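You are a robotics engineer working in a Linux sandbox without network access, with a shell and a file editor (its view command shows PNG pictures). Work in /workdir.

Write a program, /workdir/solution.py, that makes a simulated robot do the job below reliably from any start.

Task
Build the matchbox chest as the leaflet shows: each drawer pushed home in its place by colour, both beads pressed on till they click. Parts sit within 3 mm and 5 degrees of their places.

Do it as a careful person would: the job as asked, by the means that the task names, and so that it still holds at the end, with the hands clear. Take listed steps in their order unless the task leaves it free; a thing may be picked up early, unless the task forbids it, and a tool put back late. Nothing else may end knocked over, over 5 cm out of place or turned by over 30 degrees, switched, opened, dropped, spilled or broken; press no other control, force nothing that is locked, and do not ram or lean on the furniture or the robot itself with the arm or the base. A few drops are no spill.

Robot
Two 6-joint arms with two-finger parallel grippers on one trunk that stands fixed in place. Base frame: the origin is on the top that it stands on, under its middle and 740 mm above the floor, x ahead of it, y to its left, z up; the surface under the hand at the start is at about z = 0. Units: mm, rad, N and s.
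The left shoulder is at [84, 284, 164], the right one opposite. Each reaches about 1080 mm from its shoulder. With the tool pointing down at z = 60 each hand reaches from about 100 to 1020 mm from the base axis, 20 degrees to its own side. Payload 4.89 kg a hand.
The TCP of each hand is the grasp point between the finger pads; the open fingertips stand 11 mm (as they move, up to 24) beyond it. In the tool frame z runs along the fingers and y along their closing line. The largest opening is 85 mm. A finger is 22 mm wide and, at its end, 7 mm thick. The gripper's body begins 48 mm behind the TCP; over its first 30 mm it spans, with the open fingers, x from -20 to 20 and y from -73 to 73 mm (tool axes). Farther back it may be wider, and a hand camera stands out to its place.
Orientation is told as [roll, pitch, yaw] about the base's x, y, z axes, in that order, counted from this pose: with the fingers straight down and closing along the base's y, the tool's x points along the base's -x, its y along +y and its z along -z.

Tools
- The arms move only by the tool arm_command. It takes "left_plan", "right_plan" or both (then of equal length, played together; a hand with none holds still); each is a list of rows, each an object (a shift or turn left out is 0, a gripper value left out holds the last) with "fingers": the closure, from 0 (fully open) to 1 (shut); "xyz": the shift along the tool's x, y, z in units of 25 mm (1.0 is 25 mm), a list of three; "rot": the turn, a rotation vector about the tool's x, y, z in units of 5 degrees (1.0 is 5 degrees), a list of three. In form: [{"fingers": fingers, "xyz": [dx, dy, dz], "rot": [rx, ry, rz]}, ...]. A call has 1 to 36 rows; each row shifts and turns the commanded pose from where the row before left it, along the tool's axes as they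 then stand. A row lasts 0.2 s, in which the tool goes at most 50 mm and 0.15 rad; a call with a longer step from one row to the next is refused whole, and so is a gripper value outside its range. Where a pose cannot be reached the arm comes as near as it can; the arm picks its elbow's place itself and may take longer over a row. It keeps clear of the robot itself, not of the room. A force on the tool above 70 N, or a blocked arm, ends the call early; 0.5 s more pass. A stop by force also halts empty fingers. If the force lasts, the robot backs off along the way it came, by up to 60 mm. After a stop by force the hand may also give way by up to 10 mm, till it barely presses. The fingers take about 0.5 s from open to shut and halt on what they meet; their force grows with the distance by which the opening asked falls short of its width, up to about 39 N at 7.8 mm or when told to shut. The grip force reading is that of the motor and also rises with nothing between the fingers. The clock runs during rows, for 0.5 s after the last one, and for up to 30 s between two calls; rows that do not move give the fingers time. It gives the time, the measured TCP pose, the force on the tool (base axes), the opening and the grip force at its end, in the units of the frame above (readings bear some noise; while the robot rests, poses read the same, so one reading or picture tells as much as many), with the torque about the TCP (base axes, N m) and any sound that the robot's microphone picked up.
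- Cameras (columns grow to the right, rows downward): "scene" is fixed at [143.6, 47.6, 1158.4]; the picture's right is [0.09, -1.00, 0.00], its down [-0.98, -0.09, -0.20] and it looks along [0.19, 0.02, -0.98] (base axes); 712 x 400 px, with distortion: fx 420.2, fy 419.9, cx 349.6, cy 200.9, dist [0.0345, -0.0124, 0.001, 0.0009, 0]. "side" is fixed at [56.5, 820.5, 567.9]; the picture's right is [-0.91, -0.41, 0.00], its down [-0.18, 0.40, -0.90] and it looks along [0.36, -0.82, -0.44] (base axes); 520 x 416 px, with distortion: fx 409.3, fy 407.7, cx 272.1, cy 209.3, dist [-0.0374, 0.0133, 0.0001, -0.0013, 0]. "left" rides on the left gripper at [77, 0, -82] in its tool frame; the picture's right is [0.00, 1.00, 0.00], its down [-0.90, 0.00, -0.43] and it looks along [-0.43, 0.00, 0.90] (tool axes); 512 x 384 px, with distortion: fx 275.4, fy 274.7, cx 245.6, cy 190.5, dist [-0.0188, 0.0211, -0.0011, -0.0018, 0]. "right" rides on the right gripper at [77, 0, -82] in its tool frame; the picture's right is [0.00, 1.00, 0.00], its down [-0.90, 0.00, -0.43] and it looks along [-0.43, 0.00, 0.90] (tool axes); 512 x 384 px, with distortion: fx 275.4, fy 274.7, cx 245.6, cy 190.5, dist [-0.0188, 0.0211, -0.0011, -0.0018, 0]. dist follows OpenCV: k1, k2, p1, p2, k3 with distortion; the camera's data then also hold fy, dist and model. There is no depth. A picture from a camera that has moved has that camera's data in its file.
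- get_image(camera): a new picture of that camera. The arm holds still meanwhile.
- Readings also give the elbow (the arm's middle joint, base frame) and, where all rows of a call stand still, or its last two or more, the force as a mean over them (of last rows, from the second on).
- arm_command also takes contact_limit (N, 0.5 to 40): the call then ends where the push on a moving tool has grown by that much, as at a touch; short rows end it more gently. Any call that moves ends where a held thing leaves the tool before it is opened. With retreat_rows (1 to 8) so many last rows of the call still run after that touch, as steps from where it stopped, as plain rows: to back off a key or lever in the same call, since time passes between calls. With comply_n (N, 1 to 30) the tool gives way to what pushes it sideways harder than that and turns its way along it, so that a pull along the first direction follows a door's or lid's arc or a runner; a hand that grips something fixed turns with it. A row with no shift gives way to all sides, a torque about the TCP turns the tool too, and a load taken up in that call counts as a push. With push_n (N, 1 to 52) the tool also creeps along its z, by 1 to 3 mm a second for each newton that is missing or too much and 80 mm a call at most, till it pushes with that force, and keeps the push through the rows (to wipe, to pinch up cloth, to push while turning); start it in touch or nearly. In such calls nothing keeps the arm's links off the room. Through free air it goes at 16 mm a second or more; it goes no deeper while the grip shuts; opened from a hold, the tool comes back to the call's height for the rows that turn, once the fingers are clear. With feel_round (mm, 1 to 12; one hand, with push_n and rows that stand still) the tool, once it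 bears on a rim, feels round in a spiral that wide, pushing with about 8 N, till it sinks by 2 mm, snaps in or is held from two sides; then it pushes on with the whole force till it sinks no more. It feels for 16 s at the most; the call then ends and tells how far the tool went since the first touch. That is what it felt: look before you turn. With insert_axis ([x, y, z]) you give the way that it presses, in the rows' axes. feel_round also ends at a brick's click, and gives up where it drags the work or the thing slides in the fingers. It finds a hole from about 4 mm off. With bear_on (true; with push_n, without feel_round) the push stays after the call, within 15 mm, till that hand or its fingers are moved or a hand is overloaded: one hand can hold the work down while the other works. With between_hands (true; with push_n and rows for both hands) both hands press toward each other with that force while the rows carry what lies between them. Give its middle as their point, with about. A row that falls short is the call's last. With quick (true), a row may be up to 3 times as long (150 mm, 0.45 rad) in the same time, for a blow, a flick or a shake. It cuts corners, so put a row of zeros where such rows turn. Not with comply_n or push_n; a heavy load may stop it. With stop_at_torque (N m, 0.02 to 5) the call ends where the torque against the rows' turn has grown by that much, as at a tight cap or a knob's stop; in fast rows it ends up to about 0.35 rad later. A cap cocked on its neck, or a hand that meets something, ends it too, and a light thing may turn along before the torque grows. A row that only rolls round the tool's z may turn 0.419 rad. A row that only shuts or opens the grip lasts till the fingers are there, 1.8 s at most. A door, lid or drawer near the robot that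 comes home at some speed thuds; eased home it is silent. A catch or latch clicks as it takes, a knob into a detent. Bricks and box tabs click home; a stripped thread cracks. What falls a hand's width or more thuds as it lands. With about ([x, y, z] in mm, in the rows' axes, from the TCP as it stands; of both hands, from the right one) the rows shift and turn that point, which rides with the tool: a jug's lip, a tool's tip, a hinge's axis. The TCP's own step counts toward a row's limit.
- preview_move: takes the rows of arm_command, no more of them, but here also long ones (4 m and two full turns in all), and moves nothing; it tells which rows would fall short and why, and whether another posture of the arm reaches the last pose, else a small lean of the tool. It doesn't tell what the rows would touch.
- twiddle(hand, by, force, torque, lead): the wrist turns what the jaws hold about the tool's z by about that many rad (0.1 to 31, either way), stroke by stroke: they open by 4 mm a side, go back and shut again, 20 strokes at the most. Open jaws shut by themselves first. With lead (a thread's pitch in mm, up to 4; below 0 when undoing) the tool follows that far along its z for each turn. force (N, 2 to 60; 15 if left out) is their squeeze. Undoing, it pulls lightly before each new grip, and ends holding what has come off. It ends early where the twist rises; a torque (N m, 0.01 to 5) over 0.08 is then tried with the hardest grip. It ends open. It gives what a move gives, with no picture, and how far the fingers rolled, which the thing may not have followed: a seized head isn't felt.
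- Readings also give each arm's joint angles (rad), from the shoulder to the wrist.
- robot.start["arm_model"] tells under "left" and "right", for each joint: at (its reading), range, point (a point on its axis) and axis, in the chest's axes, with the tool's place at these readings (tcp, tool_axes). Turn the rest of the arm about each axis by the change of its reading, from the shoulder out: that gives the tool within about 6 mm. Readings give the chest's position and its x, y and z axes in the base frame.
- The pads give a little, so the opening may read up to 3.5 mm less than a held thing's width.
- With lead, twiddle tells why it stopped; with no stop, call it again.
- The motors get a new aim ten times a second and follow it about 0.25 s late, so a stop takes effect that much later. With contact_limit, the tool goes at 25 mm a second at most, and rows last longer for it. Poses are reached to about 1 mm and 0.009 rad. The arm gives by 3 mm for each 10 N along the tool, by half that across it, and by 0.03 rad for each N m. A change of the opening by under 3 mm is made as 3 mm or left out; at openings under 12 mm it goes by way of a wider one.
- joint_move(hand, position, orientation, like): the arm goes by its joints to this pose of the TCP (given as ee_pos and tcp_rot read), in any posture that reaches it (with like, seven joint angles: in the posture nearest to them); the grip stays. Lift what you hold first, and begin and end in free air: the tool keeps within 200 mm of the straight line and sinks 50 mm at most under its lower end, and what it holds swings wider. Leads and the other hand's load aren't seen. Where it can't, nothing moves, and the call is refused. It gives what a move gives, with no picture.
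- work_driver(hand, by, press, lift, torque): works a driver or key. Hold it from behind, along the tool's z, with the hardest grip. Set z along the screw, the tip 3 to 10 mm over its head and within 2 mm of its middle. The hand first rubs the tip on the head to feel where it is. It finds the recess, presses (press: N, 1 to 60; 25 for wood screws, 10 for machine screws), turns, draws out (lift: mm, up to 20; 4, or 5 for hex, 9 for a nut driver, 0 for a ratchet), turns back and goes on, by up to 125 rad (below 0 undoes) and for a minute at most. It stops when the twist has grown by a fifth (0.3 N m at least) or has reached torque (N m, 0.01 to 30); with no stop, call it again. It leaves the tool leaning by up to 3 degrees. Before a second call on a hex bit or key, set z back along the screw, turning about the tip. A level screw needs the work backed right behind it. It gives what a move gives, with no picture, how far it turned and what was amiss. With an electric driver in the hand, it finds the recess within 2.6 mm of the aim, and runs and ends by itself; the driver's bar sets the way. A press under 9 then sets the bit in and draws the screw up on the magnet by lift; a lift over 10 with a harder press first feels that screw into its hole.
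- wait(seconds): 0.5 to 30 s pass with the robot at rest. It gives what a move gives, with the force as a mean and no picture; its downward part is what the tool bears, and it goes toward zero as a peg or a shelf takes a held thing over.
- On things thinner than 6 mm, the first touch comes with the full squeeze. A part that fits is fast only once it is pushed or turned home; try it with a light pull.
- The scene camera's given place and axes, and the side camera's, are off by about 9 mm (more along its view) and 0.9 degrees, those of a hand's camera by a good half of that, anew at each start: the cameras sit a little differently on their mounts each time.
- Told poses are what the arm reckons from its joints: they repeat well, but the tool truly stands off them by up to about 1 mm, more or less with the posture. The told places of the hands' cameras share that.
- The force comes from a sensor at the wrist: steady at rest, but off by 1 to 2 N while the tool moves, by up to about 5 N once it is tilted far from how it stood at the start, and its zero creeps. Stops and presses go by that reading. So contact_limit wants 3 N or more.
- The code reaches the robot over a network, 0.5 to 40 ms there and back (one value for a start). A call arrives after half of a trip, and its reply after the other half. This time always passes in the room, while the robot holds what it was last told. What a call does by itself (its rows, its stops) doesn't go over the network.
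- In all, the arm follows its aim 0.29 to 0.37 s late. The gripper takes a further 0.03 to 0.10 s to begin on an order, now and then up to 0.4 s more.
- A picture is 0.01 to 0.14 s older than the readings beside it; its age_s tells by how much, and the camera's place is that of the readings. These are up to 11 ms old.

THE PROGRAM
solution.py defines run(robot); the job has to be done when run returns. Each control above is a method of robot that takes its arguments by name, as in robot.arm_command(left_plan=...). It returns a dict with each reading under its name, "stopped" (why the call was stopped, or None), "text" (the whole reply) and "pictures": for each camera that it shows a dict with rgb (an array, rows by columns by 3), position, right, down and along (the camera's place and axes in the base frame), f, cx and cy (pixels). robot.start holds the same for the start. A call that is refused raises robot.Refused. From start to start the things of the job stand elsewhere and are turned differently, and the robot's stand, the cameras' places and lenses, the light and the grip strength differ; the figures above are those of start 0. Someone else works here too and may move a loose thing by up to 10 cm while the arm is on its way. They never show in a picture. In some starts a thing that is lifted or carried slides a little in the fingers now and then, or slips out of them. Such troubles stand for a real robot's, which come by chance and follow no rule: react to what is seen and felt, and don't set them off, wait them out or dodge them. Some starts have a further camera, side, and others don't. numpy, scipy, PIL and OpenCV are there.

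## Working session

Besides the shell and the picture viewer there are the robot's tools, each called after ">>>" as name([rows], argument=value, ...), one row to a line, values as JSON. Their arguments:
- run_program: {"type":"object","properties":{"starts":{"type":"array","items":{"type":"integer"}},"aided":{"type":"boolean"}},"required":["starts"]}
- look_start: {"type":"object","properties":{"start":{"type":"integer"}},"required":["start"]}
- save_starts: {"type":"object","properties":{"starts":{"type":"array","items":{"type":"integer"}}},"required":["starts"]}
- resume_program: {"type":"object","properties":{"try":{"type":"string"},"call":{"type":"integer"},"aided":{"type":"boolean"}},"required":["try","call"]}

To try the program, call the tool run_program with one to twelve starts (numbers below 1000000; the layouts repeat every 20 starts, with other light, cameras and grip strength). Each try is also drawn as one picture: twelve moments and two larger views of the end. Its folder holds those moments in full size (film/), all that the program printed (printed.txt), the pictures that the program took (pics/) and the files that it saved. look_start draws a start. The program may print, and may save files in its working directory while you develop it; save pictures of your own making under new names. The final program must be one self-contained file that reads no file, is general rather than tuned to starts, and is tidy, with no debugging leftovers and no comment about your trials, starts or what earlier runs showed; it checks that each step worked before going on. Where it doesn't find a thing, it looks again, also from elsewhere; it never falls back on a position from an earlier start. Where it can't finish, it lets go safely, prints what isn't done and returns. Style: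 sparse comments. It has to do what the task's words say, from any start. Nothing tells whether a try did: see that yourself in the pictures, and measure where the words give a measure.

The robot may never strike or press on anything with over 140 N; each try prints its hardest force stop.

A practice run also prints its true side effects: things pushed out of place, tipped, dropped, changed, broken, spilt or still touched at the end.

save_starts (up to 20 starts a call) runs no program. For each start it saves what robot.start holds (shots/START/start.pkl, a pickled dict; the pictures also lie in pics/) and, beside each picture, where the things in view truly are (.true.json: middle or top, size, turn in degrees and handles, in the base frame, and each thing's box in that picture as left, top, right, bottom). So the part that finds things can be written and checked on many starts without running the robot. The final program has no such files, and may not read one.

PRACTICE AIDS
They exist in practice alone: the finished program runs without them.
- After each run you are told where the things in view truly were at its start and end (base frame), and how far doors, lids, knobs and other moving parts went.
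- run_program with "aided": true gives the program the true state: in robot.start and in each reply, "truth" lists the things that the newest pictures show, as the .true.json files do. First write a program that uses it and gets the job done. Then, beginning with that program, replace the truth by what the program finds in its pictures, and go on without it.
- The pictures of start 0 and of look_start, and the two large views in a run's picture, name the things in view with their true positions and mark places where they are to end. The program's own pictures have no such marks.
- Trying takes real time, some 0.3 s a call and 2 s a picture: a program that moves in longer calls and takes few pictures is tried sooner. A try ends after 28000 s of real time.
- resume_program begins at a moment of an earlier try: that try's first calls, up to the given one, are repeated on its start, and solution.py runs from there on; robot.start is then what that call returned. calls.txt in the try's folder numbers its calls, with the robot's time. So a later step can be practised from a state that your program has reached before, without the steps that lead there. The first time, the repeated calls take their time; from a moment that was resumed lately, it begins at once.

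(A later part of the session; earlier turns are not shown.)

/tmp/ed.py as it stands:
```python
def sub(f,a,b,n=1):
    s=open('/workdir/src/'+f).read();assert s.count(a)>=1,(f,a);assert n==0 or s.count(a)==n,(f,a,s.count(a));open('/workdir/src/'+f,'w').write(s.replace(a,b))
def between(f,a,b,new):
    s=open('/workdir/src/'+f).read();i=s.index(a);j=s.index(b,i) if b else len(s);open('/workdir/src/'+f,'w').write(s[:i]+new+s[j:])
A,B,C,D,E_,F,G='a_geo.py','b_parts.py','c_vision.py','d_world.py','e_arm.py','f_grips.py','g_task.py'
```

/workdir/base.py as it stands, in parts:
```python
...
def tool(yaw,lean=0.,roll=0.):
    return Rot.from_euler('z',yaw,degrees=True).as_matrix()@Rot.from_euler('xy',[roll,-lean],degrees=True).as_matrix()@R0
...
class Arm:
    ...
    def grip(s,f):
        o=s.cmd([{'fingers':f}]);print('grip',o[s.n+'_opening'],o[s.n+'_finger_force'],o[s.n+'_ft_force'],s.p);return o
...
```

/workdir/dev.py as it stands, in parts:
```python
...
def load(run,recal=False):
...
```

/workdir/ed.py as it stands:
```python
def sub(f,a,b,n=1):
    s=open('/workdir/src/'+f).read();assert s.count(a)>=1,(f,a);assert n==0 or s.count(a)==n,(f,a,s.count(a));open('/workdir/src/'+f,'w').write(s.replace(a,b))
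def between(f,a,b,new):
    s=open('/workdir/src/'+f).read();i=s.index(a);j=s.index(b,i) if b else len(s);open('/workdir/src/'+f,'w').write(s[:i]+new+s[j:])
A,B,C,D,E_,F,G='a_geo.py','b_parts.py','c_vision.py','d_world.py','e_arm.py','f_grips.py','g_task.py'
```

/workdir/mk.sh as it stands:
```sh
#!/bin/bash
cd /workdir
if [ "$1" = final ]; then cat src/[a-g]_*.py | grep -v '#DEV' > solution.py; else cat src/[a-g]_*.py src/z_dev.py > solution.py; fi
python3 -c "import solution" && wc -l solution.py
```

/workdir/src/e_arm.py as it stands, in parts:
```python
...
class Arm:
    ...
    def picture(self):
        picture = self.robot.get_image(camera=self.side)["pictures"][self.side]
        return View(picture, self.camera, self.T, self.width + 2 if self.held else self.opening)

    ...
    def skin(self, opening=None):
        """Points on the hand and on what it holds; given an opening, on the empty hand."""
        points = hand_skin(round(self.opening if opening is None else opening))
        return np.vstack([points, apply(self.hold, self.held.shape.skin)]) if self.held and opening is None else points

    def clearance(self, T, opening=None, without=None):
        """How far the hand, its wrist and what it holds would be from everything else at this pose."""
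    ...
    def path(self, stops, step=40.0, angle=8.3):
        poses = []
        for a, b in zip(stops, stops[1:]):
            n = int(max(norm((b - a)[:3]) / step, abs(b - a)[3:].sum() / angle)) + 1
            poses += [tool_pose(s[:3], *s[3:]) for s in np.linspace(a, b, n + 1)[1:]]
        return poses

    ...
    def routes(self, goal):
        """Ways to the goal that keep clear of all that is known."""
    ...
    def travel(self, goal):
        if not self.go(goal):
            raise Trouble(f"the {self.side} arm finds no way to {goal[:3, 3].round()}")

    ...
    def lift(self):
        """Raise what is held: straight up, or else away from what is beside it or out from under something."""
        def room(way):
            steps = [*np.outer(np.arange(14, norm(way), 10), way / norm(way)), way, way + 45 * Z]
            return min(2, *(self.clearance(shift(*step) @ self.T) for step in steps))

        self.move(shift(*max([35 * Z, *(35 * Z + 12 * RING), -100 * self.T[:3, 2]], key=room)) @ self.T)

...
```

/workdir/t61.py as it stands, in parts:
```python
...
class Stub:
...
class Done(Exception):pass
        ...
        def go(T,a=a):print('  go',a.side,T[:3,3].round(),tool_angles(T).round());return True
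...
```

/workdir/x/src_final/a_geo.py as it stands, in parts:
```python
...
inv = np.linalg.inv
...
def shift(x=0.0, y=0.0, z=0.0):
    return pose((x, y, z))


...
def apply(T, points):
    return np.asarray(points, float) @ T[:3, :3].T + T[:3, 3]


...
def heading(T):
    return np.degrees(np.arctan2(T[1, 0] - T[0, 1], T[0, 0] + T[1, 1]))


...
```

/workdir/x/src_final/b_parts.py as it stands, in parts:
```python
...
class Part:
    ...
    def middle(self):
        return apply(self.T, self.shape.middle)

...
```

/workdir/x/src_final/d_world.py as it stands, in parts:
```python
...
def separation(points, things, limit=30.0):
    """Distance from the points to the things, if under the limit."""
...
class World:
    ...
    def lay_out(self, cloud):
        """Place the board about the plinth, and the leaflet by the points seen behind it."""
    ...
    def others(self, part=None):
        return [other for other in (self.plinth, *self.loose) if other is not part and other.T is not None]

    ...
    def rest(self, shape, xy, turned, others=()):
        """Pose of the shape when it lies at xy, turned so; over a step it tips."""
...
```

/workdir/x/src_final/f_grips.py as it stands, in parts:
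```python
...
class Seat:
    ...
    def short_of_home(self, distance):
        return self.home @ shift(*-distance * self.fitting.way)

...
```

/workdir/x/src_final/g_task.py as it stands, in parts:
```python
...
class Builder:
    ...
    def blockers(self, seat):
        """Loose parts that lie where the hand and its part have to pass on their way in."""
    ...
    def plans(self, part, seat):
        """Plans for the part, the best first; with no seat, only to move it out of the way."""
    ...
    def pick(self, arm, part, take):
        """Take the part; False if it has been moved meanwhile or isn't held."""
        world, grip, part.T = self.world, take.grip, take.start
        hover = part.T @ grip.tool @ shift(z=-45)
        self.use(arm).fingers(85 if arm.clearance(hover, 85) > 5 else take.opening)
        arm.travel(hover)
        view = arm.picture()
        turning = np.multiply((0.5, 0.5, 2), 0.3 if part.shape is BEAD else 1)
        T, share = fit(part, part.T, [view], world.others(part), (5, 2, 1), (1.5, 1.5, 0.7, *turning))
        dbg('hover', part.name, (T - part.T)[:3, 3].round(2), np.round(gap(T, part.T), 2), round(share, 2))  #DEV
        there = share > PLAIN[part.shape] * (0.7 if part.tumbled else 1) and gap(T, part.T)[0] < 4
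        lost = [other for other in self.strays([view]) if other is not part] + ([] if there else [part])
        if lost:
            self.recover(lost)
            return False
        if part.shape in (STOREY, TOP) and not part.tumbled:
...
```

```bash
cd /workdir && cat src/g_task.py | sed -n 370,720p
```

```text
        arm.fingers(take.opening)
        arm.move(arm.T @ shift(z=-50))
        return False

    def shove(self, part):
        """With the shut fingertips, lay flat a part that stands on edge, or push one into the open."""
        world, points = self.world, apply(part.T, part.shape.skin)
        low, high = points[:, 2].min(), points[:, 2].max()
        things = [thing for thing in world.others(part) + world.fixed + world.robot
                  if apply(thing.T, thing.shape.corners)[:, 2].max() > low + 4]

        def apart(thing, moved):
            skin = apply(thing.T, thing.shape.skin)
            return min(separation(points + moved, [thing], 60), separation(skin - moved, [part], 60))

        def room(way):
            """Free space after the push; a loose part in the way counts -100, anything else -1000."""
            gaps = np.array([[apart(thing, far * way) for far in (0, 12, 25, 45)] for thing in things])
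            weights = [100 if thing in world.loose and not thing.placed else 1000 for thing in things]
            return gaps[:, -1].min() - (gaps.min(1) < np.minimum(0, gaps[:, 0]) - 2) @ weights

        face = part.T[:3, 0 if part.shape is CREST else 2]
        if part.shape is not BEAD and abs(face[2]) < 0.3 and part.T[2, 2] < 0.9:
            ways = np.outer((-1, 1), face * (1, 1, 0))
            aims = [(*(points[points[:, 2] > high - 15] - part.middle).mean(0)[:2], high - 10)]
        elif part.shape is BEAD and high < BOARD_TOP + 10 and separation(points, [world.leaflet]) < 25:
            ways = [np.sign(part.middle - world.leaflet.middle) * Y]  # along the gap between board and leaflet
            aims = [(x, 0, BOARD_TOP + z) for z in (0.2, 1.4) for x in (3, 1, -1, -6)]
        else:
            ways, aims = sorted(RING, key=room, reverse=True), [(low + 3) * Z]
        for arm, way, aim in product(self.nearest(part.middle), [way for way in ways if room(way) > -150], aims):
            line = part.middle * (1, 1, 0) + aim - np.outer(range(10, 120, 2), way)
            behind = next(point for point in line if norm((points - point)[:, :2], axis=1).min() > 18)
            self.use(arm).fingers(0)
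            for lean, yaw in product((0, -6, 20, -20), ALL_ROUND[::3]):
                tool = tool_pose(behind, yaw, lean) @ shift(-11 * np.sign(lean), 0, -tip_length(0))
                if (not any(alike(tool, tried, 4, 10) for tried in self.shoves) and arm.clearance(tool, 0) > 2.4
                        and all(arm.clearance(shift(*far * way) @ tool, 0, part) > 2.4 for far in (25, 50))
                        and arm.reaches(tool) and arm.go(shift(z=30) @ tool)):
                    self.shoves.append(tool)
                    if not arm.feel(-30 * Z, 4):
                        arm.feel(50 * way, 8)
                        arm.move(shift(*-5 * way) @ arm.T)
                    arm.move(shift(z=45) @ arm.T)
                    dbg('shoved', part, way.round(1), yaw, lean, aim)  #DEV
                    return self.recover([part])
        raise Trouble(f"the {part.name} is out of reach")

    def look_in_hand(self, arm):
        """See whether the part has slid down between the fingers or turned; False if it isn't made out there."""
        part, view = arm.held, arm.picture()
        closing = abs(arm.hold[1, :3]) > 0.7
        give = np.r_[np.where(closing, 0.3, 3), np.where(closing, 3, 0.2)]
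        seen, best = part.T, fit(part, part.T, [view], (), (1, 1), (0.4, 0.4, 0.4, 0.1, 0.1, 0.1))[1]
        dbg('in hand nominal', part.name, round(best, 2))  #DEV
        for swivel, reach in ((0, 2), (0, 5), (0, 10), (12, 10), (-12, 10), (24, 10), (-24, 10)):
            guess = arm.T @ shift(z=10) @ turn("y", swivel) @ shift(z=-10) @ arm.hold
            T, share = fit(part, guess, [view], (), np.geomspace(reach, 1, 4), give)
            if share > best + 0.13 and (apply(T, part.shape.middle) - part.middle)[2] < 2.5:
                d = inv(part.T) @ T  #DEV
                dbg('in hand SLID', part.name, swivel, reach, (apply(d, part.shape.middle) - part.shape.middle).round(2), np.degrees(turn_between(np.eye(4), d)).round(2), round(share, 2))  #DEV
                seen, best = T, share
        arm.carries_at(seen)
        return best > 0.75 * PLAIN[part.shape]

    def touch_rim(self, arm, seat, spin):
        """Feel how low a small part hangs in the fingers, by setting it on the rim beside its hole."""
        part = arm.held
        above = seat.short_of_home(seat.rim + 13) @ spin @ shift(*seat.fitting.beside)
        arm.move(above @ inv(arm.hold), contact_limit=7)
        if arm.feel(-17 * Z, 3):
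            sunk = (part.T - seat.short_of_home(seat.rim))[2, 3]
            dbg('rim', part.name, round(sunk, 2), arm.force)  #DEV
            if abs(sunk) > 1.5:
                arm.carries_at(shift(z=-sunk) @ part.T)
        arm.move(shift(z=9) @ arm.T)

    def withdraw(self, arm):
        arm.let_go(min(85, arm.opening + 10))
        arm.move(arm.T @ shift(z=-45))

    def put_down(self, arm, spot):
        part, tool = arm.held, spot @ inv(arm.hold)
        arm.travel(shift(z=22) @ tool)
        if FITTINGS[part.shape].beside is None:
            self.look_in_hand(arm)
            if self.can_put_down(arm, part, spot @ inv(arm.hold), arm.width):
                tool = spot @ inv(arm.hold)
            arm.move(shift(z=15) @ tool, contact_limit=7)
        arm.feel(((tool - arm.T)[2, 3] - 2.5) * Z, 4)
        self.withdraw(arm)

    def set_aside(self, arm):
        """Put down what the hand holds, upright if it can be."""
        part = arm.held
        for spot in (spot for tipped in part.shape.lies for spot in self.spots(arm, part, tipped)):
            tool = shift(z=2) @ spot @ inv(arm.hold)
            if self.can_put_down(arm, part, tool, arm.width) and arm.reaches(tool) and arm.go(shift(z=20) @ tool):
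                return self.put_down(arm, spot)
        arm.unload()

    def hand_over(self, giver):
        """Pass a crest that was lifted lying flat to the other hand, which takes it by its faces."""
        part, taker = giver.held, self.partner(giver)
        up, ahead = (np.array([0, -giver.sign, z]) / np.sqrt(2) for z in (1, -1))
        ahead *= np.sign(giver.hold[2, 0])
        offered = pose(R=np.c_[ahead, np.cross(up, ahead), up]) @ inv(giver.hold)
        choices = [grip for grip in GRIPS[CREST] if grip.tool[2, 2] < -0.99]
        taker.fingers(25)
        for place in HANDOVERS:
            if abs(giver.wind(place @ offered)) < 168 and giver.go(place @ offered):
                grip = min(choices, key=lambda grip: abs(taker.wind(part.T @ grip.tool)))
                tool = part.T @ grip.tool
                if taker.go(tool @ shift(z=-50)):
                    break
        else:
            raise Trouble(f"the hands can't meet to pass the {part.name}")
        taker.move(tool, contact_limit=5)
        if not taker.grab(part, inv(grip.tool), grip.width):
            self.withdraw(taker)
            taker.park()
            raise Trouble(f"the other hand didn't get hold of the {part.name}")
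        self.arm = taker
        self.withdraw(giver)
        giver.park()

    def insert(self, arm, part, seat, spin):
        """Bring the held part to its seat and slide it in as far as the fingers allow."""
        fitting, entry, home = seat.fitting, seat.entry, seat.home @ spin
        way, across = seat.home[:3, :3] @ fitting.way, np.cross(fitting.way, Y)
        arm.travel(shift(*-way * (entry + 14)) @ home @ inv(arm.hold))
        for nudge in NUDGES:
            if nudge == (0, 0):
                if fitting.beside is not None:
                    self.touch_rim(arm, seat, spin)
                elif not self.look_in_hand(arm):
                    raise Trouble(f"the {part.name} doesn't sit in the fingers as it should")
            short = self.release(arm, part, seat, spin @ inv(arm.hold), arm.width)
            short = fitting.releases[-1] if short is None else short
            aside = np.multiply(nudge, fitting.steps) @ (across, Y) + 1.5 * Z * (part.shape is DRAWER)
            tool = shift(*aside - way * entry) @ home @ inv(arm.hold)
            if arm.clearance(tool, arm.width, part) < -1:
                raise Trouble(f"the {part.name} has turned too far in the fingers")
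            arm.settle(tool, way)
            if part.shape is DRAWER:
                idle = arm.idle_force()
                if not arm.push(way * 8, idle):
                    arm.feel(way * (entry - short - 8), 4)
            else:
                arm.feel(way * (entry - short + 1.5), 7)
            left = (home - part.T)[:3, 3] @ way
            dbg('insert', part.name, nudge, 'left', round(left, 2), 'short', short, (part.T - home)[:3, 3].round(2), arm.force)  #DEV
            if left < min(short + fitting.slack, seat.rim - 2.5):
                return True
            arm.move(shift(*-way * (entry + 4 - left)) @ arm.T)
        return False

    def press(self, arm, seat, part, forces):
        """Press a part down with the shut fingertips; tells whether it clicked."""
        top = (-12, 0, 9) if part.shape is TOP else part.shape.corners[:, 2].max() * Z
        pressed = tool_pose(apply(seat.home, top) + tip_length(0) * Z, 0)
        high = (part.T - seat.home)[2, 3] + 25
        arm.travel(shift(z=high) @ pressed)
        arm.fingers(0)
        arm.feel(-(high + 3) * Z, 6)
        dbg('touch', (arm.T - pressed)[2, 3], arm.force)  #DEV
        clicked, entered = False, (arm.T - pressed)[2, 3] < seat.rim - 3
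        for force in forces if entered else ():
            heard = arm.command([{}] * 6, push_n=force)["text"]
            dbg('press', force, (arm.T - pressed)[2, 3], arm.force)  #DEV
            clicked = "snap" in heard or "click" in heard
            if clicked:
                break
        arm.move(shift(z=35) @ arm.T)
        return clicked

    def push_drawer(self, arm, seat, part):
        """Push the knob with the shut fingers, bit by bit; tells whether the drawer came to bear."""
        way = seat.home[:3, 0]
        pushing = seat.home @ tool_pose((-37.3, 0, 10), 0, 10) @ shift(11, 0, 5 - tip_length(0))
        out = (seat.home - part.T)[:3, 3] @ way
        arm.travel(shift(*-way * (out + 18) + 30 * Z) @ pushing)
        arm.fingers(0)
        arm.move(shift(*-way * (out + 8)) @ pushing, contact_limit=7)
        idle = arm.idle_force()
        stops = (*range(int(out) // 10 * 10, 0, -10), 3, 1, 0, -1, -2, -3)
        bears = any(arm.push(way * ((pushing - arm.aim)[:3, 3] @ way - stop), idle, 1.8 if stop > 1 else 0.9)
                    for stop in stops)
        dbg('pushed', (arm.T - pushing)[:3, 3].round(2), arm.force, bears)  #DEV
        arm.feel(-way * 15, 10)
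        return bears

    def check(self, arm, seat, part, lean=0):
        """Look how far the part is from home; None if it isn't in the seat."""
        seat.part, part.placed, part.T = part, True, seat.home
        views = self.inspect(arm, seat, tool_pose((0, 0, 0), *np.add(seat.fitting.view, (0, lean))))
        self.refit(views, seat, level=False)
        seen = self.sighting(seat, part, views)
        short = seat.shortfall(seen)
        if short is None:
            seat.vacate(None if part.shape is DRAWER else seen)
        else:
            part.T = seat.short_of_home(short)
        return short

    def finish(self, arm, seat):
        """Drive the part in the seat home and look that it is."""
        part = seat.part
        for attempt in range(6):
            felt = True
            if part.shape is DRAWER:
                felt = self.push_drawer(arm, seat, part)
            elif part.shape is BEAD:
                felt = self.press(arm, seat, part, (25, 38, 50))
            elif attempt:
                self.press(arm, seat, part, (6 + 3 * attempt,))
            short = self.check(arm, seat, part)
            if part.shape is DRAWER and seat.part and short > NEARLY_HOME and not felt:
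                seat.vacate()
            if not seat.part:
                arm.lost = (part, seat.home[:3, 3]) if part.T is None else None
                raise Trouble(f"the {part.name} is not in its seat")
            if short < (HOME if attempt < 3 else NEARLY_HOME) and (felt or attempt):
                seat.done = True
                return
        raise Trouble(f"the {part.name} doesn't go home")

    def retrieve(self, arm, seat):
        """Find the part that got away; it may have fallen into its seat."""
        (part, near), arm.lost = arm.lost, None
        part.tumbled = True
        arm.move(arm.T @ shift(z=-30))
        if part in seat.pool and norm((near - seat.home[:3, 3])[:2]) < 110:
            self.check(arm, seat, part, lean=10)
        if part.T is None:
            self.search(part, near)
        dbg('found again', part)  #DEV

    def install(self, part, seat):
        """One go at putting the part in the seat; with no seat, at moving it out of the way."""
        part.tries += 1
        if part.T is None and not self.search(part):
            raise Trouble(f"a {part.name} is not to be seen")
        if not self.examine(self.nearest(part.middle)[0], part):
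            return
        plan = len(part.misses) < 3 and next(self.plans(part, seat), None)
        if not plan:
            part.misses = []
            return self.shove(part)
        arm, take, spin, spot = plan
        if spot is not None:
            dbg('staging', part.name, arm.side, tool_angles(take.start @ take.grip.tool).round(), tool_angles(spot @ take.grip.tool).round(), spot[:3, 3].round(), spot[2, 2].round(1))  #DEV
            if self.pick(arm, part, take):
                self.hand_over(arm) if part.shape is CREST and spot[2, 2] < 0.5 else self.put_down(arm, spot)
            return
        tool = seat.home @ spin @ take.grip.tool
        dbg('plan', arm.side, 'cost', round(take.grip.cost, 1), take.opening, tool_angles(take.start @ take.grip.tool).round(), tool_angles(tool).round())  #DEV
        last = self.inspected
        fresh = last and last[0] is arm and gap(last[1], tool)[1] < 25 and gap(last[2].home, seat.home)[0] < 60
        self.refit(last[3] if fresh else self.inspect(arm, seat, tool), seat)
        if not self.pick(arm, part, take):
            return
        self.inspected = None
        if not self.insert(arm, part, seat, spin):
            raise Trouble(f"the {part.name} doesn't go in")
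        self.withdraw(arm)
        seat.part, part.placed = part, True

    def effort(self, part):
        take = part.T is not None and next(self.takes(self.nearest(part.middle)[0], part), None)
        if not take:
            return 10 * part.tries + 30
        buried = separation(apply(shift(z=10) @ part.T, part.shape.skin), self.world.others(part)) < 0
        return 10 * part.tries + take.grip.cost + 50 * buried

    def step(self, seat):
        """Do the next thing that the seat needs."""
        if self.arm.held:
            self.set_aside(self.arm)
        elif self.arm.lost:
            self.retrieve(self.arm, seat)
        elif seat.part:
            self.finish(self.arm, seat)
        else:
            blockers = self.blockers(seat)
            part = min(blockers or [part for part in seat.pool if not part.placed], key=self.effort)
            self.install(part, seat if part in seat.pool and len(blockers) < 2 else None)

    def fill(self, seat):
        troubles = Counter()
        for _ in range(24):
            if seat.done or not self.arm.held and max(troubles.values(), default=0) > 3:
                break
            try:
                self.step(seat)
            except (Trouble, self.robot.Refused) as trouble:
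                dbg('TROUBLE', trouble)  #DEV
                if not troubles[str(trouble)]:
                    print(f"{seat.name}: {trouble}")
                troubles[str(trouble)] += 1

    def review(self):
        """Look the whole chest over for what has come loose."""
        middle = self.seats[-3]
        views = self.inspect(self.right, middle, tool_pose((0, 0, 0), 0, 30))
        self.refit(views, middle, level=False)
        for seat in self.seats[4:]:
            if seat.done:
                short = seat.shortfall(self.sighting(seat, seat.part, views))
                if short is None or short > HOME:
                    short = self.check(self.right, seat, seat.part)
                seat.done = short is not None and short < HOME

    def build(self):
        self.survey()
        for seat in self.seats:
            if checkpoint(self, seat): continue  #DEV
            self.fill(seat)
            if not seat.done and seat in self.seats[:4]:
                return
        for _ in range(3):
            dbg('===== review')  #DEV
            self.review()
            undone = [seat for seat in self.seats if not seat.done]
            for seat in undone:
                self.fill(seat)
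            if not any(seat.done for seat in undone):
                break

    def leave(self):
        """Put down what is still held, and take the hands away."""
        for arm in self.arms:
            with suppress(Trouble, self.robot.Refused):
                if arm.held:
                    self.set_aside(arm)
            for action in (arm.unload, arm.park):
                with suppress(Trouble, self.robot.Refused):
                    action()


def run(robot):
    builder = Builder(robot)
    try:
        builder.build()
    except (Trouble, robot.Refused) as trouble:
        print(trouble)
    builder.leave()
    missing = [seat.name for seat in builder.seats if not seat.done]
    print(f"Not done: {', '.join(missing)}." if missing else "The chest is built.")
```

```bash
cd /workdir && cat src/f_grips.py src/b_parts.py; cat t64.py; cat t61.py; cat src/z_dev.py
```

```text
# ---------------------------------------------------------------- grips and seats

Grip = namedtuple("Grip", "cost tool width")  # tool: the hand's pose in the part's axes
Take = namedtuple("Take", "start grip opening")  # start: the part's pose
Plan = namedtuple("Plan", "arm take spin spot")  # it ends in the seat, turned by spin, or at a spot in the open

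# way: the direction in; rim, releases: distances from home at which the part meets its seat and may be let go;
# slack: how much sooner it may stop; beside: a shift that sets it on the rim; steps: of the search for the hole;
# view: yaw and lean of the hand that looks at the seat; share: of the part's edges that show there, at the least
Fitting = namedtuple("Fitting", "way rim releases slack beside spins steps view share")


class Seat:
    def __init__(self, name, pool, support, offset):
        self.name, self.pool, self.support, self.offset = name, pool, support, offset
        self.part, self.done = None, False
        self.fitting = FITTINGS[pool[0].shape]
        self.rim = self.fitting.rim or POST_TOP - offset[2, 3]
        self.entry = self.rim + 5

    @property
    def home(self):
        return self.support.part.T @ self.offset

    def short_of_home(self, distance):
        return self.home @ shift(*-distance * self.fitting.way)

    def vacate(self, T=None):
        self.part.placed, self.part.T, self.part = False, T, None

    def shortfall(self, T):
        """How far from home a part at this pose is; None if it isn't in the seat."""
        if T is not None:
            offset, way = (inv(self.home) @ T)[:3, 3], self.fitting.way
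            if norm(np.cross(offset, way)) < 3 and -4 < -offset @ way < self.rim - 3:
                return -offset @ way
        return None


def grips(point, width, yaws, leans, depths, sides=(0,), cost=0.0):
    """Fingertips by depth past the point and by side beside it; the first of each choice is liked best."""
    found = []
    for (i, yaw), lean, (j, depth), side in product(enumerate(yaws), leans, enumerate(depths), sides):
        tool = tool_pose(point, yaw, lean) @ shift(side, 0, depth - tip_length(width))
        found.append(Grip(cost + i + abs(lean - leans[0]) / 10 + j + abs(side) / (width / 4), tool, width))
    return found


def bite(shape, grip):
    """Area of a finger pad that lies on the shape."""
    pad = np.mgrid[-10.5:11, :1, -37.5:0].reshape(3, -1).T + (0, grip.width / 2 - 1.5, tip_length(grip.width))
    return max((shape.solids[0].distance(apply(grip.tool, pad * (1, side, 1))) < 0).sum() for side in (1, -1))


ALL_ROUND = [0, *(s * a for a in range(15, 181, 15) for s in (1, -1))][:-1]
LENGTHWISE = (0, 15, -15, 30, -30, 48, -48)
OVER_END = (45, -45, 135, -135)  # two such grips turn a part over, by way of standing it on end
GRIPS = {
    STOREY: grips((0, 0, 13.5), 58, (-90, 90), (0, 12, -12, 25, -25, 40, -40), (4, -3), LENGTHWISE)
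    + grips((0, 0, 13.5), 58, (-90, 90), OVER_END, (3,), cost=8),
    TOP: grips((0, 0, 4.5), 59, (-90, 90), (0, 12, -12, 25, -25), (2, -0.5, -3), LENGTHWISE)
    + grips((0, 0, 4.5), 59, (-90, 90), OVER_END, (-6.5,), cost=8),
    CREST: grips((0, 0, 26), 5.2, (-90, 90), (0, 15, -15, 30, -30), (7,))
    + grips((0, 0, 10.25), 72, (0, 180), (90, -90), (1.2,), (0, 6, -6)),
    BEAD: grips((0, 0, 7), 16, (0, 180), ALL_ROUND, (4, 2), (0, 3, -3, 5, -5)),
    DRAWER: grips((-21, 0, 10), 46.4, (0,), (20, 10, 30, 0, 40), (4, 1))
    + grips((0, 0, 10), 46.4, (0, 180), ALL_ROUND, (5, 0), (0, 12, -12), 5)
    + grips((-5.3, 0, 10), 63.9, (90, -90), ALL_ROUND, (5, 1), (0,), 7),
}
GRIPS = {shape: [grip for grip in choices if bite(shape, grip) > 20] for shape, choices in GRIPS.items()}
FITTINGS = {
    STOREY: Fitting(-Z, None, (0,), 8, None, (0,), (1.3, 1.3), (-90, 0), 0.4),
    TOP: Fitting(-Z, None, (0,), 8, None, (0,), (1.3, 1.3), (-90, 0), 0.4),
    CREST: Fitting(-Z, 8, (0,), 4.5, -6.5 * X, (0, 180), (0.6, 1.0), (0, 28), 0.27),
    BEAD: Fitting(-Z, 10, (2, 3.5, 5), 4, 4.7 * Y, range(0, 360, 30), (0.8, 0.8), (0, 0), 0.4),
    DRAWER: Fitting(X, 53, range(18, 31, 2), 2.5, None, (0,), (1.2, 0.9), (0, 22), 0.33),
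}
NUDGES = ((0, 0), (1, 0), (-1, 0), (0, 1), (0, -1), (0, 0), (1, 1), (-1, -1), (1, -1), (-1, 1),
          (0, 0), (2, 0), (-2, 0), (0, 2), (0, -2))


# ---------------------------------------------------------------- the kit

BOARD_TOP = 12.0
POST_Y, POST_TOP = 57.5, 112.0
BAY_Y = 25.0
LEAFLET_ROWS = (("blue", "green"), ("red", "blue"), ("green", "red"))  # bottom up, left then right
X, Y, Z = np.eye(3)
RING = np.c_[np.cos(np.arange(12) * np.pi / 6), np.sin(np.arange(12) * np.pi / 6), np.zeros(12)]


def window(centre, normal, across, width, height):
    """A rectangular hole in a face, as its outline and the face's normal."""
    up = np.cross(normal, across)
    return np.array([centre + a * across * width / 2 + b * up * height / 2
                     for a, b in ((-1, -1), (1, -1), (1, 1), (-1, 1))]), normal


def post_holes(height):
    return [window(y * Y + z * Z, n, X, 7.7, 7.7) for y in (-POST_Y, POST_Y) for z, n in ((0, -Z), (height, Z))]


def cues(dark, light, normal, sign=1):
    """Pairs of places that tell one side from another: the first is darker (sign 1) or it is not (-1)."""
    return [(*a, *b, *normal, sign) for a, b in zip(*np.broadcast_arrays(dark, light))]


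class Shape:
    """Solids with their colour (None: the part's own), holes in the first one, and the ways to rest.

    Each of these, upright first, has one footprint: an axis, the tips about it, and a step of yaw.
    """

    def __init__(self, pieces, holes=(), cues=(), rests=(), step=4.0):
        self.solids = [solid for solid, _ in pieces]
        self.colours = [colour for _, colour in pieces]
        self.cues = np.reshape(cues, (-1, 10))
        self.rests = [[turn("z", yaw) @ turn(axis, tip) for tip in tips for yaw in range(0, 360, spin)]
                      for axis, tips, spin in rests]
        self.lies = [turn(axis, tip) for axis, tips, _ in rests for tip in tips]
        self.skin = np.vstack([solid.skin(step) for solid in self.solids])
        self.corners = np.vstack([solid.corners for solid in self.solids])
        self.middle = (self.solids[0].corners.min(0) + self.solids[0].corners.max(0)) / 2
        self.radius = norm(self.corners - self.middle, axis=1).max()
        rows = []
        for k, solid in enumerate(self.solids):
            for a, b, first, second in solid.edges:
                rows += [(*p, *(b - a) / norm(b - a), *first, *second, *(first + second), k, 0)
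                         for p in along(a, b, step)]
        for outline, normal in holes:
            for a, b in zip(outline, np.roll(outline, -1, 0)):
                inward = outline.mean(0) - (a + b) / 2
                trim = (b - a) * (0.12 if norm(b - a) < 10 else 0.04)
                rows += [(*p, *(b - a) / norm(b - a), *normal, *normal, *inward / norm(inward), 0, 1)
                         for p in along(a + trim, b - trim, min(step, norm(b - a) / 4))]
        rows = np.array(rows)
        self.point, self.tangent, self.first, self.second, self.outward = np.split(rows[:, :15], 5, axis=1)
        self.piece, self.hole = rows[:, 15].astype(int), rows[:, 16] > 0
        self.sharp = (self.first * self.second).sum(1) < 0.3


POST = [(3.1, 12), (3.1, POST_TOP - 3), (2.2, POST_TOP - 0.9), (0.8, POST_TOP)]
PLINTH = Shape([(box(37, 74, (0, 12)), None), (lathe(POST, -POST_Y), "wood"), (lathe(POST, POST_Y), "wood")],
               rests=[("x", [0], 360)])

BAYS = np.array([(29, y, 20.5) for y in (-43, -37, -31, -19, -13, -7, 7, 13, 19, 31, 37, 43)])
PILLARS = np.sign(BAYS) * (29, 57, 19)
STOREY = Shape([(box(29, 66, (0, 27)), None)],
               post_holes(27) + [window(-29 * X + y * Y + 13.5 * Z, -X, Y, 47.6, 22.2) for y in (-BAY_Y, BAY_Y)],
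               cues(BAYS - 58 * X, PILLARS - 58 * X, -X) + cues(BAYS, PILLARS, X, -1),
               [("x", [0], 180), ("y", [90, -90], 360), ("x", [90, -90], 180)])

SLOT = np.array([(18, y, 9) for y in range(-10, 11, 4)])
TOP = Shape([(box(29.5, 72, (0, 9)), None)], post_holes(9) + [window(18 * X + 9 * Z, Z, X, 5.6, 30.6)],
            cues(SLOT, SLOT - 8 * X, Z) + cues(SLOT - 36 * X, SLOT - 28 * X, Z, -1),
            [("x", [0], 180), ("x", [90, -90], 180)])

GABLE = Solid([(x, s * y, z) for x in (-2.6, 2.6) for s in (-1, 1) for y, z in ((36, 8), (36, 12.5), (9, 40))])
CREST = Shape([(GABLE, None), (box(2.5, 14.5, (0, 8)), None)],
              rests=[("x", [0], 360), ("y", [90], 180), ("x", [134.5, -134.5, 180], 360)], step=2.5)

BEAD = Shape([(lathe([(6.2, 0), (8, 2.2), (8, 11.5), (4, 16)], n=20), None)], [(3.3 * RING[::2], -Z)],
             rests=[("y", [0], 360), ("y", [90, 139], 6), ("y", [180], 360)], step=2.5)


def knob(*profile):
    return Solid([(x, r * c, 10 + r * s) for c, s, _ in RING for x, r in profile]), "yellow"


DRAWER = Shape([(box((-27, 26.6), 23.2, (0, 20)), None), knob((-31, 2), (-33, 4.4), (-35.5, 4.4), (-37.3, 1.5))],
               [window(20 * Z, Z, X, 48.2, 42)],
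               cues([(-34, y, 11) for y in (-16, -13, 13, 16)], 1.2 * RING[::3] + (-34, 0, 11), 0 * Z),
               [("x", [0], 90), ("x", [90, -90], 180), ("y", [90], 360), ("x", [180], 90)], 3.0)
KNOB = Shape([knob((-31.5, 2), (-33.3, 4), (-35, 4), (-36.8, 1.5))], step=1.5)  # as it shows in a shaded bay


class Part:
    def __init__(self, name, shape, colour, T=None):
        self.name, self.shape, self.colour, self.T = name, shape, colour, T
        self.placed, self.tries = False, 0
        self.tumbled = False  # it may lie any way up
        self.misses = []  # poses of the hand at which it got no hold
        self.grain = None  # of its upper face, when it was first picked up

    @property
    def middle(self):
        return apply(self.T, self.shape.middle)

    def turned(self, by):
        """Its pose if it were turned about its middle."""
        return self.T @ shift(*self.shape.middle) @ by @ shift(*-self.shape.middle)
# moved parts: is there a plan, a route to the hover pose, and a route on to the seat?
from t61 import *
import copy
rng=np.random.default_rng(int(sys.argv[1]));runs=[r for r in sorted(glob.glob('runs/03[15]_*')) if os.path.exists(r+'/checks.pkl')]
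t0=time.time();n=0
while time.time()-t0<float(sys.argv[2]):
    run=runs[rng.integers(len(runs))];CK=pickle.load(open(run+'/checks.pkl','rb'));k=int(rng.choice([0,1,2,2,3,4,5,7,8,9,10,11,12]))
    if k not in CK:continue
    ck=CK[k];B=Builder(Stub());B.use=lambda a:a;W=B.world;W.plinth.T=ck['board'];W.lay_out(ck['cloud'])
    for q,x in zip([W.plinth]+W.loose,ck['parts']):q.T,q.placed,q.tumbled=x
    for s,i in zip(B.seats,ck['seats']):s.part,s.done=None if i is None else W.loose[i],i is not None
    for a in B.arms:a.T=a.aim=a.home;a.opening=85
    s=B.seats[k];ps=[p for p in s.pool if not p.placed and p.T is not None]
    if not ps:continue
    p=min(ps,key=lambda p:p.middle[0]) if rng.random()<.6 else ps[rng.integers(len(ps))]
    a=rng.uniform(0,2*np.pi);xy=p.middle[:2]+rng.uniform(50,100)*np.array([np.cos(a),np.sin(a)])
    p.T=W.rest(p.shape,xy,turn('z',heading(p.T)))
    if separation(apply(p.T,p.shape.skin),W.others(p)+W.robot+W.fixed[1:])<3:continue
    n+=1;tag=f'{run[5:]} seat {k} {p.name} {p.middle.round()} {heading(p.T):.0f}'
    pl=next(B.plans(p,s),None)
    if not pl:print(tag,'NO PLAN (shove)',flush=True);continue
    arm,take=pl.arm,pl.take;p.T=take.start;tool=p.T@take.grip.tool;hover=tool@shift(z=-45)
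    arm.opening=85 if arm.clearance(hover,85)>5 else take.opening
    if next(arm.routes(hover),None) is None:print(tag,'NO ROUTE TO HOVER',tool_angles(tool).round(),flush=True);continue
    arm.T=arm.aim=tool;arm.opening=arm.width=take.grip.width;arm.held,arm.hold=p,inv(take.grip.tool)
    def move(T):arm.T=arm.aim=T;p.T=T@arm.hold
    arm.move=move;arm.lift()
    goal=(s.short_of_home(s.entry+14)@pl.spin if pl.spot is None else shift(z=22)@pl.spot)@inv(arm.hold)
    if next(arm.routes(goal),None) is None:print(tag,'NO ROUTE ON',(arm.T-tool)[:3,3].round(),tool_angles(tool).round(),pl.spot is None,flush=True)
print('cases',n)
from dev import *
class Stub:
    Refused=KeyError
    def __init__(s):s.start=pickle.load(open('shots/0/start.pkl','rb'))
    def preview_move(s,**k):return {'text':'ok'}
class Done(Exception):pass
def at(run,i):
    V,c=load2(run);v=V[i];B=Builder(Stub());B.use=lambda a:a;W=B.world
    ck=pickle.load(open(sorted(glob.glob(f'runs/{run}*'))[0]+'/checks.pkl','rb'))[0]
    W.plinth.T=ck['board'];W.lay_out(ck['cloud'])
    for q,(T,pl) in zip([W.plinth]+W.loose,v.o['parts']):q.T,q.placed=T,pl
    for a in B.arms:
        a.T=a.aim=a.home;a.fingers=lambda o:None
        def go(T,a=a):print('  go',a.side,T[:3,3].round(),tool_angles(T).round());return True
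        a.go=go
        def feel(way,l):
            print('  feel',way.round(1))
            if l==8:raise Done
        a.feel=feel
    return B,W,V
if __name__=='__main__':
  for run,i,k in (('039_start3',53,1),('039_start15',-1,None),('039_start3',78,1)):
    B,W,V=at(run,i)
    for p in W.storeys:
        if not p.placed and p.T is not None and abs(p.middle[1]+120)<50:
            print(run,p.middle.round(),p.T[:3,2].round(2));t=time.time()
            if i==78:
                p.T=p.T if p.T[2,2]<0 else p.turned(turn('x',180))
                pl=next(B.plans(p,B.seats[1]),None);print('  plan',pl and (pl.arm.side,pl.take.grip.cost,pl.spot[:3,3].round(),pl.spot[2,2].round()))
            try:B.shove(p)
            except Done:pass
            except Trouble as e:print(e)
            print(time.time()-t)
  B,W,V=at('039_start0',47);p=[p for p in W.storeys if p.middle[2]>40][0];a=B.left
  g=GRIPS[STOREY][0];a.T=a.aim=p.T@g.tool;a.opening=58;a.held,a.hold=p,inv(g.tool);a.move=lambda T:print('lift',(T-a.T)[:3,3].round());t=time.time();a.lift();print(time.time()-t)


import pickle, traceback, time, os
DEV = dict(log=[], calls=0, truth={}, b=None, t=0, lines=[])
def dbg(*a):
    out = []
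    for x in a:
        if isinstance(x, Part):
            if x.T is None: x = f'{x.name} None'
            else:
                c = apply(x.T, (x.shape.corners.min(0) + x.shape.corners.max(0)) / 2)
                x = f"{x.name} {c.round(1)} y{wrap(heading(x.T) - 90):.0f} t{np.degrees(np.arccos(np.clip(x.T[2, 2], -1, 1))):.0f}"
        out.append(str(x).replace('np.float64', '').replace('\n', ' / '))
    DEV['lines'].append(f"[{DEV['calls']} {DEV['t']:.0f}s p{len(DEV['log'])}] " + ' '.join(out))
class Spy:
    def __init__(s, r): s.r = r; s.start = r.start; s.Refused = r.Refused
    def __getattr__(s, name):
        def call(**k):
            o = getattr(s.r, name)(**k); DEV['calls'] += 1; DEV['t'] = o.get('time_s', DEV['t'])
            for l in o['text'].split('\n'):
                if l.startswith('heard'): dbg('HEARD', l[:120])
            if o.get('stopped') and 'as much as was asked' not in o['stopped']: dbg('STOPPED', o['stopped'][:160])
            if name == 'get_image':
                b = DEV['b']; arm = [a for a in b.arms if a.side == k['camera']][0]
                p = dict(o['pictures'][arm.side]); p['rgb'] = cv2.imencode('.webp', p['rgb'], [cv2.IMWRITE_WEBP_QUALITY, 101])[1]
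                DEV['log'].append(dict(pic=p, cam=arm.side, T=arm.T, opening=arm.width + 2 if arm.held else arm.opening, held=b.world.loose.index(arm.held) if arm.held else None,
                    parts=[(None if q.T is None else q.T.copy(), q.placed) for q in [b.world.plinth] + b.world.loose], truth=o.get('truth'), call=DEV['calls']))
            return o
        return call
RESUME = None
def checkpoint(b, seat):
    DEV['step'] = DEV.get('step', -1) + 1
    if RESUME and DEV['step'] < RESUME['step']: return True
    dbg('=====', DEV['step'], seat.name); w = b.world
    DEV.setdefault('checks', {})[DEV['step']] = dict(step=DEV['step'], call=DEV['calls'], cams=[(a.camera.correction, a.camera.cast) for a in b.arms], board=w.board, cloud=w.cloud,
        parts=[(q.T, q.placed, q.tumbled) for q in [w.plinth] + w.loose], seats=[w.loose.index(s.part) if s.part else None for s in b.seats])
_survey = Builder.survey
def _resume(b):
    if not RESUME: return _survey(b)
    w = b.world
    for a, (c, k) in zip(b.arms, RESUME['cams']): a.camera.correction, a.camera.cast = c, k
    w.plinth.T = RESUME['board']; w.lay_out(RESUME['cloud'])
    for q, x in zip([w.plinth] + w.loose, RESUME['parts']): q.T, q.placed, q.tumbled = x
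    for s, i in zip(b.seats, RESUME['seats']): s.part, s.done = None if i is None else w.loose[i], i is not None
    b.arm = max(b.arms, key=lambda a: gap(a.T, a.home)[0])
Builder.survey = _resume
_init = Builder.__init__
def _new(s, r): _init(s, r); DEV['b'] = s
Builder.__init__ = _new
_run = run
def run(robot):
    t0 = time.process_time()
    try: _run(Spy(robot))
    except Exception: dbg('CRASH', traceback.format_exc()[-900:]); print(DEV['lines'][-1][-200:])
    dbg('cpu', round(time.process_time() - t0))
    open('dbg.txt', 'w').write('\n'.join(DEV['lines']) + '\n')
    pickle.dump(DEV.get('checks'), open('checks.pkl', 'wb'))
    pickle.dump(dict(log=DEV['log'], cams={a.side: (a.camera.correction, a.camera.cast) for a in DEV['b'].arms}), open('log.pkl', 'wb'))
```

```bash
cd /workdir && ./mk.sh && cat > t65.py <<'E'
from t61 import *
for run in ('runs/035_start81','runs/035_start86'):
    CK=pickle.load(open(run+'/checks.pkl','rb'));k=8
    ck=CK[k];B=Builder(Stub());B.use=lambda a:a;W=B.world;W.plinth.T=ck['board'];W.lay_out(ck['cloud'])
    for q,x in zip([W.plinth]+W.loose,ck['parts']):q.T,q.placed,q.tumbled=x
    for s,i in zip(B.seats,ck['seats']):s.part,s.done=None if i is None else W.loose[i],i is not None
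    for a in B.arms:a.T=a.aim=a.home;a.opening=85
    s=B.seats[k]
    print(run,'blockers',[(p.name,p.middle.round()) for p in B.blockers(s)], 'plinth',W.plinth.middle.round())
    for p in W.loose:print('  ',p.name,p.placed,None if p.T is None else p.middle.round())
    for p in [p for p in s.pool if not p.placed]:
        pl=next(B.plans(p,s),None)
        arm,take=pl.arm,pl.take;p.T=take.start;tool=p.T@take.grip.tool
        arm.T=arm.aim=tool;arm.opening=arm.width=take.grip.width;arm.held,arm.hold=p,inv(take.grip.tool)
        def move(T):arm.T=arm.aim=T;p.T=T@arm.hold
        arm.move=move;arm.lift()
        goal=(s.short_of_home(s.entry+14)@pl.spin if pl.spot is None else shift(z=22)@pl.spot)@inv(arm.hold)
        print(p.name,pl.spot is None,arm.side,goal[:3,3].round(),arm.clearance(goal),next(arm.routes(goal),None) is not None)
        for o in W.others(p):
            d=separation(apply(goal,arm.skin()),[o])
            if d<8:print('     near',o.name,o.middle.round(),d)
        p.T=take.start;arm.held=None
E
OMP_NUM_THREADS=1 python3 t65.py
```

```text
1932 solution.py
runs/035_start81 blockers [('blue drawer', array([ 309., -175.,   22.]))] plinth [ 390. -119.   18.]
   storey True [ 390. -119.   38.]
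   storey True [ 390. -119.   65.]
   storey True [ 390. -119.   92.]
   top True [ 390. -119.  110.]
   blue drawer False [ 309. -175.   22.]
   green drawer False [ 310. -386.   22.]
   red drawer False [ 404. -427.   22.]
   blue drawer True [389. -94.  37.]
   green drawer False [ 444. -362.   22.]
   red drawer False [ 335. -519.   22.]
   bead True [390. -62. 122.]
   bead True [ 390. -177.  122.]
   crest True [ 408. -119.  130.]
green drawer True right [ 296. -144.   57.] -5.360967406144255 False
     near blue drawer [ 309. -175.   22.] -5.360967406144255
green drawer False right [ 454. -300.   61.] 23.3 True
runs/035_start86 blockers [('blue drawer', array([ 257., -193.,   22.]))] plinth [ 340. -121.   17.]
   storey True [ 340. -121.   37.]
   storey True [ 340. -121.   64.]
   storey True [ 340. -121.   91.]
   top True [ 340. -121.  109.]
   blue drawer False [ 257. -193.   22.]
   green drawer False [ 343. -384.   22.]
   red drawer False [ 232. -492.   22.]
   blue drawer True [339. -96.  36.]
   green drawer False [ 240. -285.   22.]
   red drawer False [ 394. -454.   22.]
   bead True [340. -63. 121.]
   bead True [ 340. -178.  121.]
   crest True [ 358. -120.  129.]
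green drawer True right [ 246. -146.   57.] -2.7657652572269456 False
     near blue drawer [ 257. -193.   22.] -2.7657652572269456
green drawer True right [ 246. -146.   57.] -2.7657652572269456 False
     near blue drawer [ 257. -193.   22.] -2.7657652572269456
```

```bash
cd /workdir && cat > /tmp/e.py <<'E'
from ed import *
sub(G,'''        arm.travel(hover)
        view = arm.picture()
''','''        if not arm.go(hover):
            part.misses.append(part.T @ grip.tool)
            return False
        view = arm.picture()
''')
E
PYTHONPATH=. python3 /tmp/e.py && ./mk.sh && cat > t66.py <<'E'
# small parts near the trunk: does some grip, or a shove, have a route?
from t61 import *
rng=np.random.default_rng(int(sys.argv[1]));runs=[r for r in sorted(glob.glob('runs/03[15]_*')) if os.path.exists(r+'/checks.pkl')]
t0=time.time();n=0
while time.time()-t0<float(sys.argv[2]):
    run=runs[rng.integers(len(runs))];CK=pickle.load(open(run+'/checks.pkl','rb'));k=int(rng.choice([2,3,4,5,6,7,9,11]))
    if k not in CK:continue
    ck=CK[k];B=Builder(Stub());B.use=lambda a:a;W=B.world;W.plinth.T=ck['board'];W.lay_out(ck['cloud'])
    for q,x in zip([W.plinth]+W.loose,ck['parts']):q.T,q.placed,q.tumbled=x
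    for s,i in zip(B.seats,ck['seats']):s.part,s.done=None if i is None else W.loose[i],i is not None
    for a in B.arms:a.T=a.aim=a.home;a.opening=85
    s=B.seats[k];ps=[p for p in s.pool if not p.placed and p.T is not None]
    if not ps:continue
    p=min(ps,key=lambda p:p.middle[0])
    a=rng.uniform(.6*np.pi,1.4*np.pi);xy=p.middle[:2]+rng.uniform(70,100)*np.array([np.cos(a),np.sin(a)])
    if xy[0]>200:continue
    p.T=W.rest(p.shape,xy,p.T-np.pad(p.T[:3,3:],((0,1),(3,0))))
    if separation(apply(p.T,p.shape.skin),W.others(p)+W.robot+W.fixed[1:])<3:continue
    n+=1;tag=f'{run[5:]} seat {k} {p.name} {p.middle.round()} {heading(p.T):.0f}'
    for miss in range(4):
        pl=miss<3 and next(B.plans(p,s),None)
        if not pl:print(tag,'NO PLAN (shove)',miss,flush=True);break
        arm,take=pl.arm,pl.take;p.T=take.start;tool=p.T@take.grip.tool;hover=tool@shift(z=-45)
        arm.opening=85 if arm.clearance(hover,85)>5 else take.opening
        if next(arm.routes(hover),None) is not None:
            if miss:print(tag,'ok after',miss)
            break
        p.misses.append(tool)
print('cases',n)
E
(OMP_NUM_THREADS=1 python3 t66.py 1 200 > /tmp/f1 2>&1 & OMP_NUM_THREADS=1 python3 t66.py 2 200 > /tmp/f2 2>&1; wait); cat /tmp/f1 /tmp/f2
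```

```text
1934 solution.py
035_start76 seat 5 bead [110. -53.   8.] -0 ok after 1
035_start78 seat 5 bead [122. -54.   8.] -0 ok after 1
035_start81 seat 5 bead [122. -56.   8.] -0 ok after 1
035_start83 seat 5 bead [ 95. -55.   8.] 0 ok after 1
035_start76 seat 5 bead [105. -59.   8.] -0 ok after 2
035_start83 seat 5 bead [122. -57.   8.] 0 ok after 1
cases 263
035_start86 seat 5 bead [125. -58.   8.] -0 ok after 1
035_start83 seat 4 bead [139. -15.   8.] 0 ok after 1
035_start83 seat 4 bead [109. -52.   8.] 0 ok after 1
035_start80 seat 4 bead [102. -56.   8.] -0 ok after 2
035_start78 seat 5 bead [129. -17.   8.] -0 ok after 1
035_start76 seat 5 bead [124. -28.   8.] -0 ok after 1
cases 193
```

```bash
cd /workdir && ./mk.sh final && awk 'length>120' solution.py; grep -n "dbg\|DEV\|pickle\|open(" solution.py; python3 -m pyflakes solution.py 2>&1 | head; cp solution.py x/final_044.py; rm -rf x/src_044; cp -r src x/src_044; cat judge.py; ls runs | tail -5
```

```text
1840 solution.py
python3.13: No module named pyflakes
"""digest of dev logs: events only"""
import sys,glob,re
for pat in sys.argv[1:]:
    for d in sorted(glob.glob(f'/workdir/runs/{pat}*')):
        try:L=open(d+'/dbg.txt').read().split('\n')
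        except Exception:print(d,'no log');continue
        ev=[];n=0
        for l in L:
            t=l[l.find(']')+2:]
            if t.startswith('====='):step=t.split()[1]
            if t.startswith('insert'):
                n+=1
            elif not t.startswith(('settle','push ','in hand','SLID','rim','reach')):
                if n>2:ev.append(f'{step}:ins x{n}')
                n=0
            if t.startswith(('DROP','FORCED','CRASH','lost','shoved','staging','not gripped')):ev.append(f"{step}:{re.sub(r' *[\[].*','',t)}")
            if t.startswith('TROUBLE') and 'slipped' not in t and 'dropped' not in t:ev.append(f'{step}:{t[:70]}')
            if t.startswith('STOPPED') and 'held thing' not in t:ev.append(f'{step}:{t[:90]}')
            if t.startswith('found') and 'None' in t:ev.append(t)
            if t.startswith('=====') and 'review' in t:ev.append('R')
            step=globals().get('step','s')
        print(d[-11:],L[-2][:14],'|','; '.join(ev))
042_start109
042_start110
042_start111
043_start109
044_start109
```

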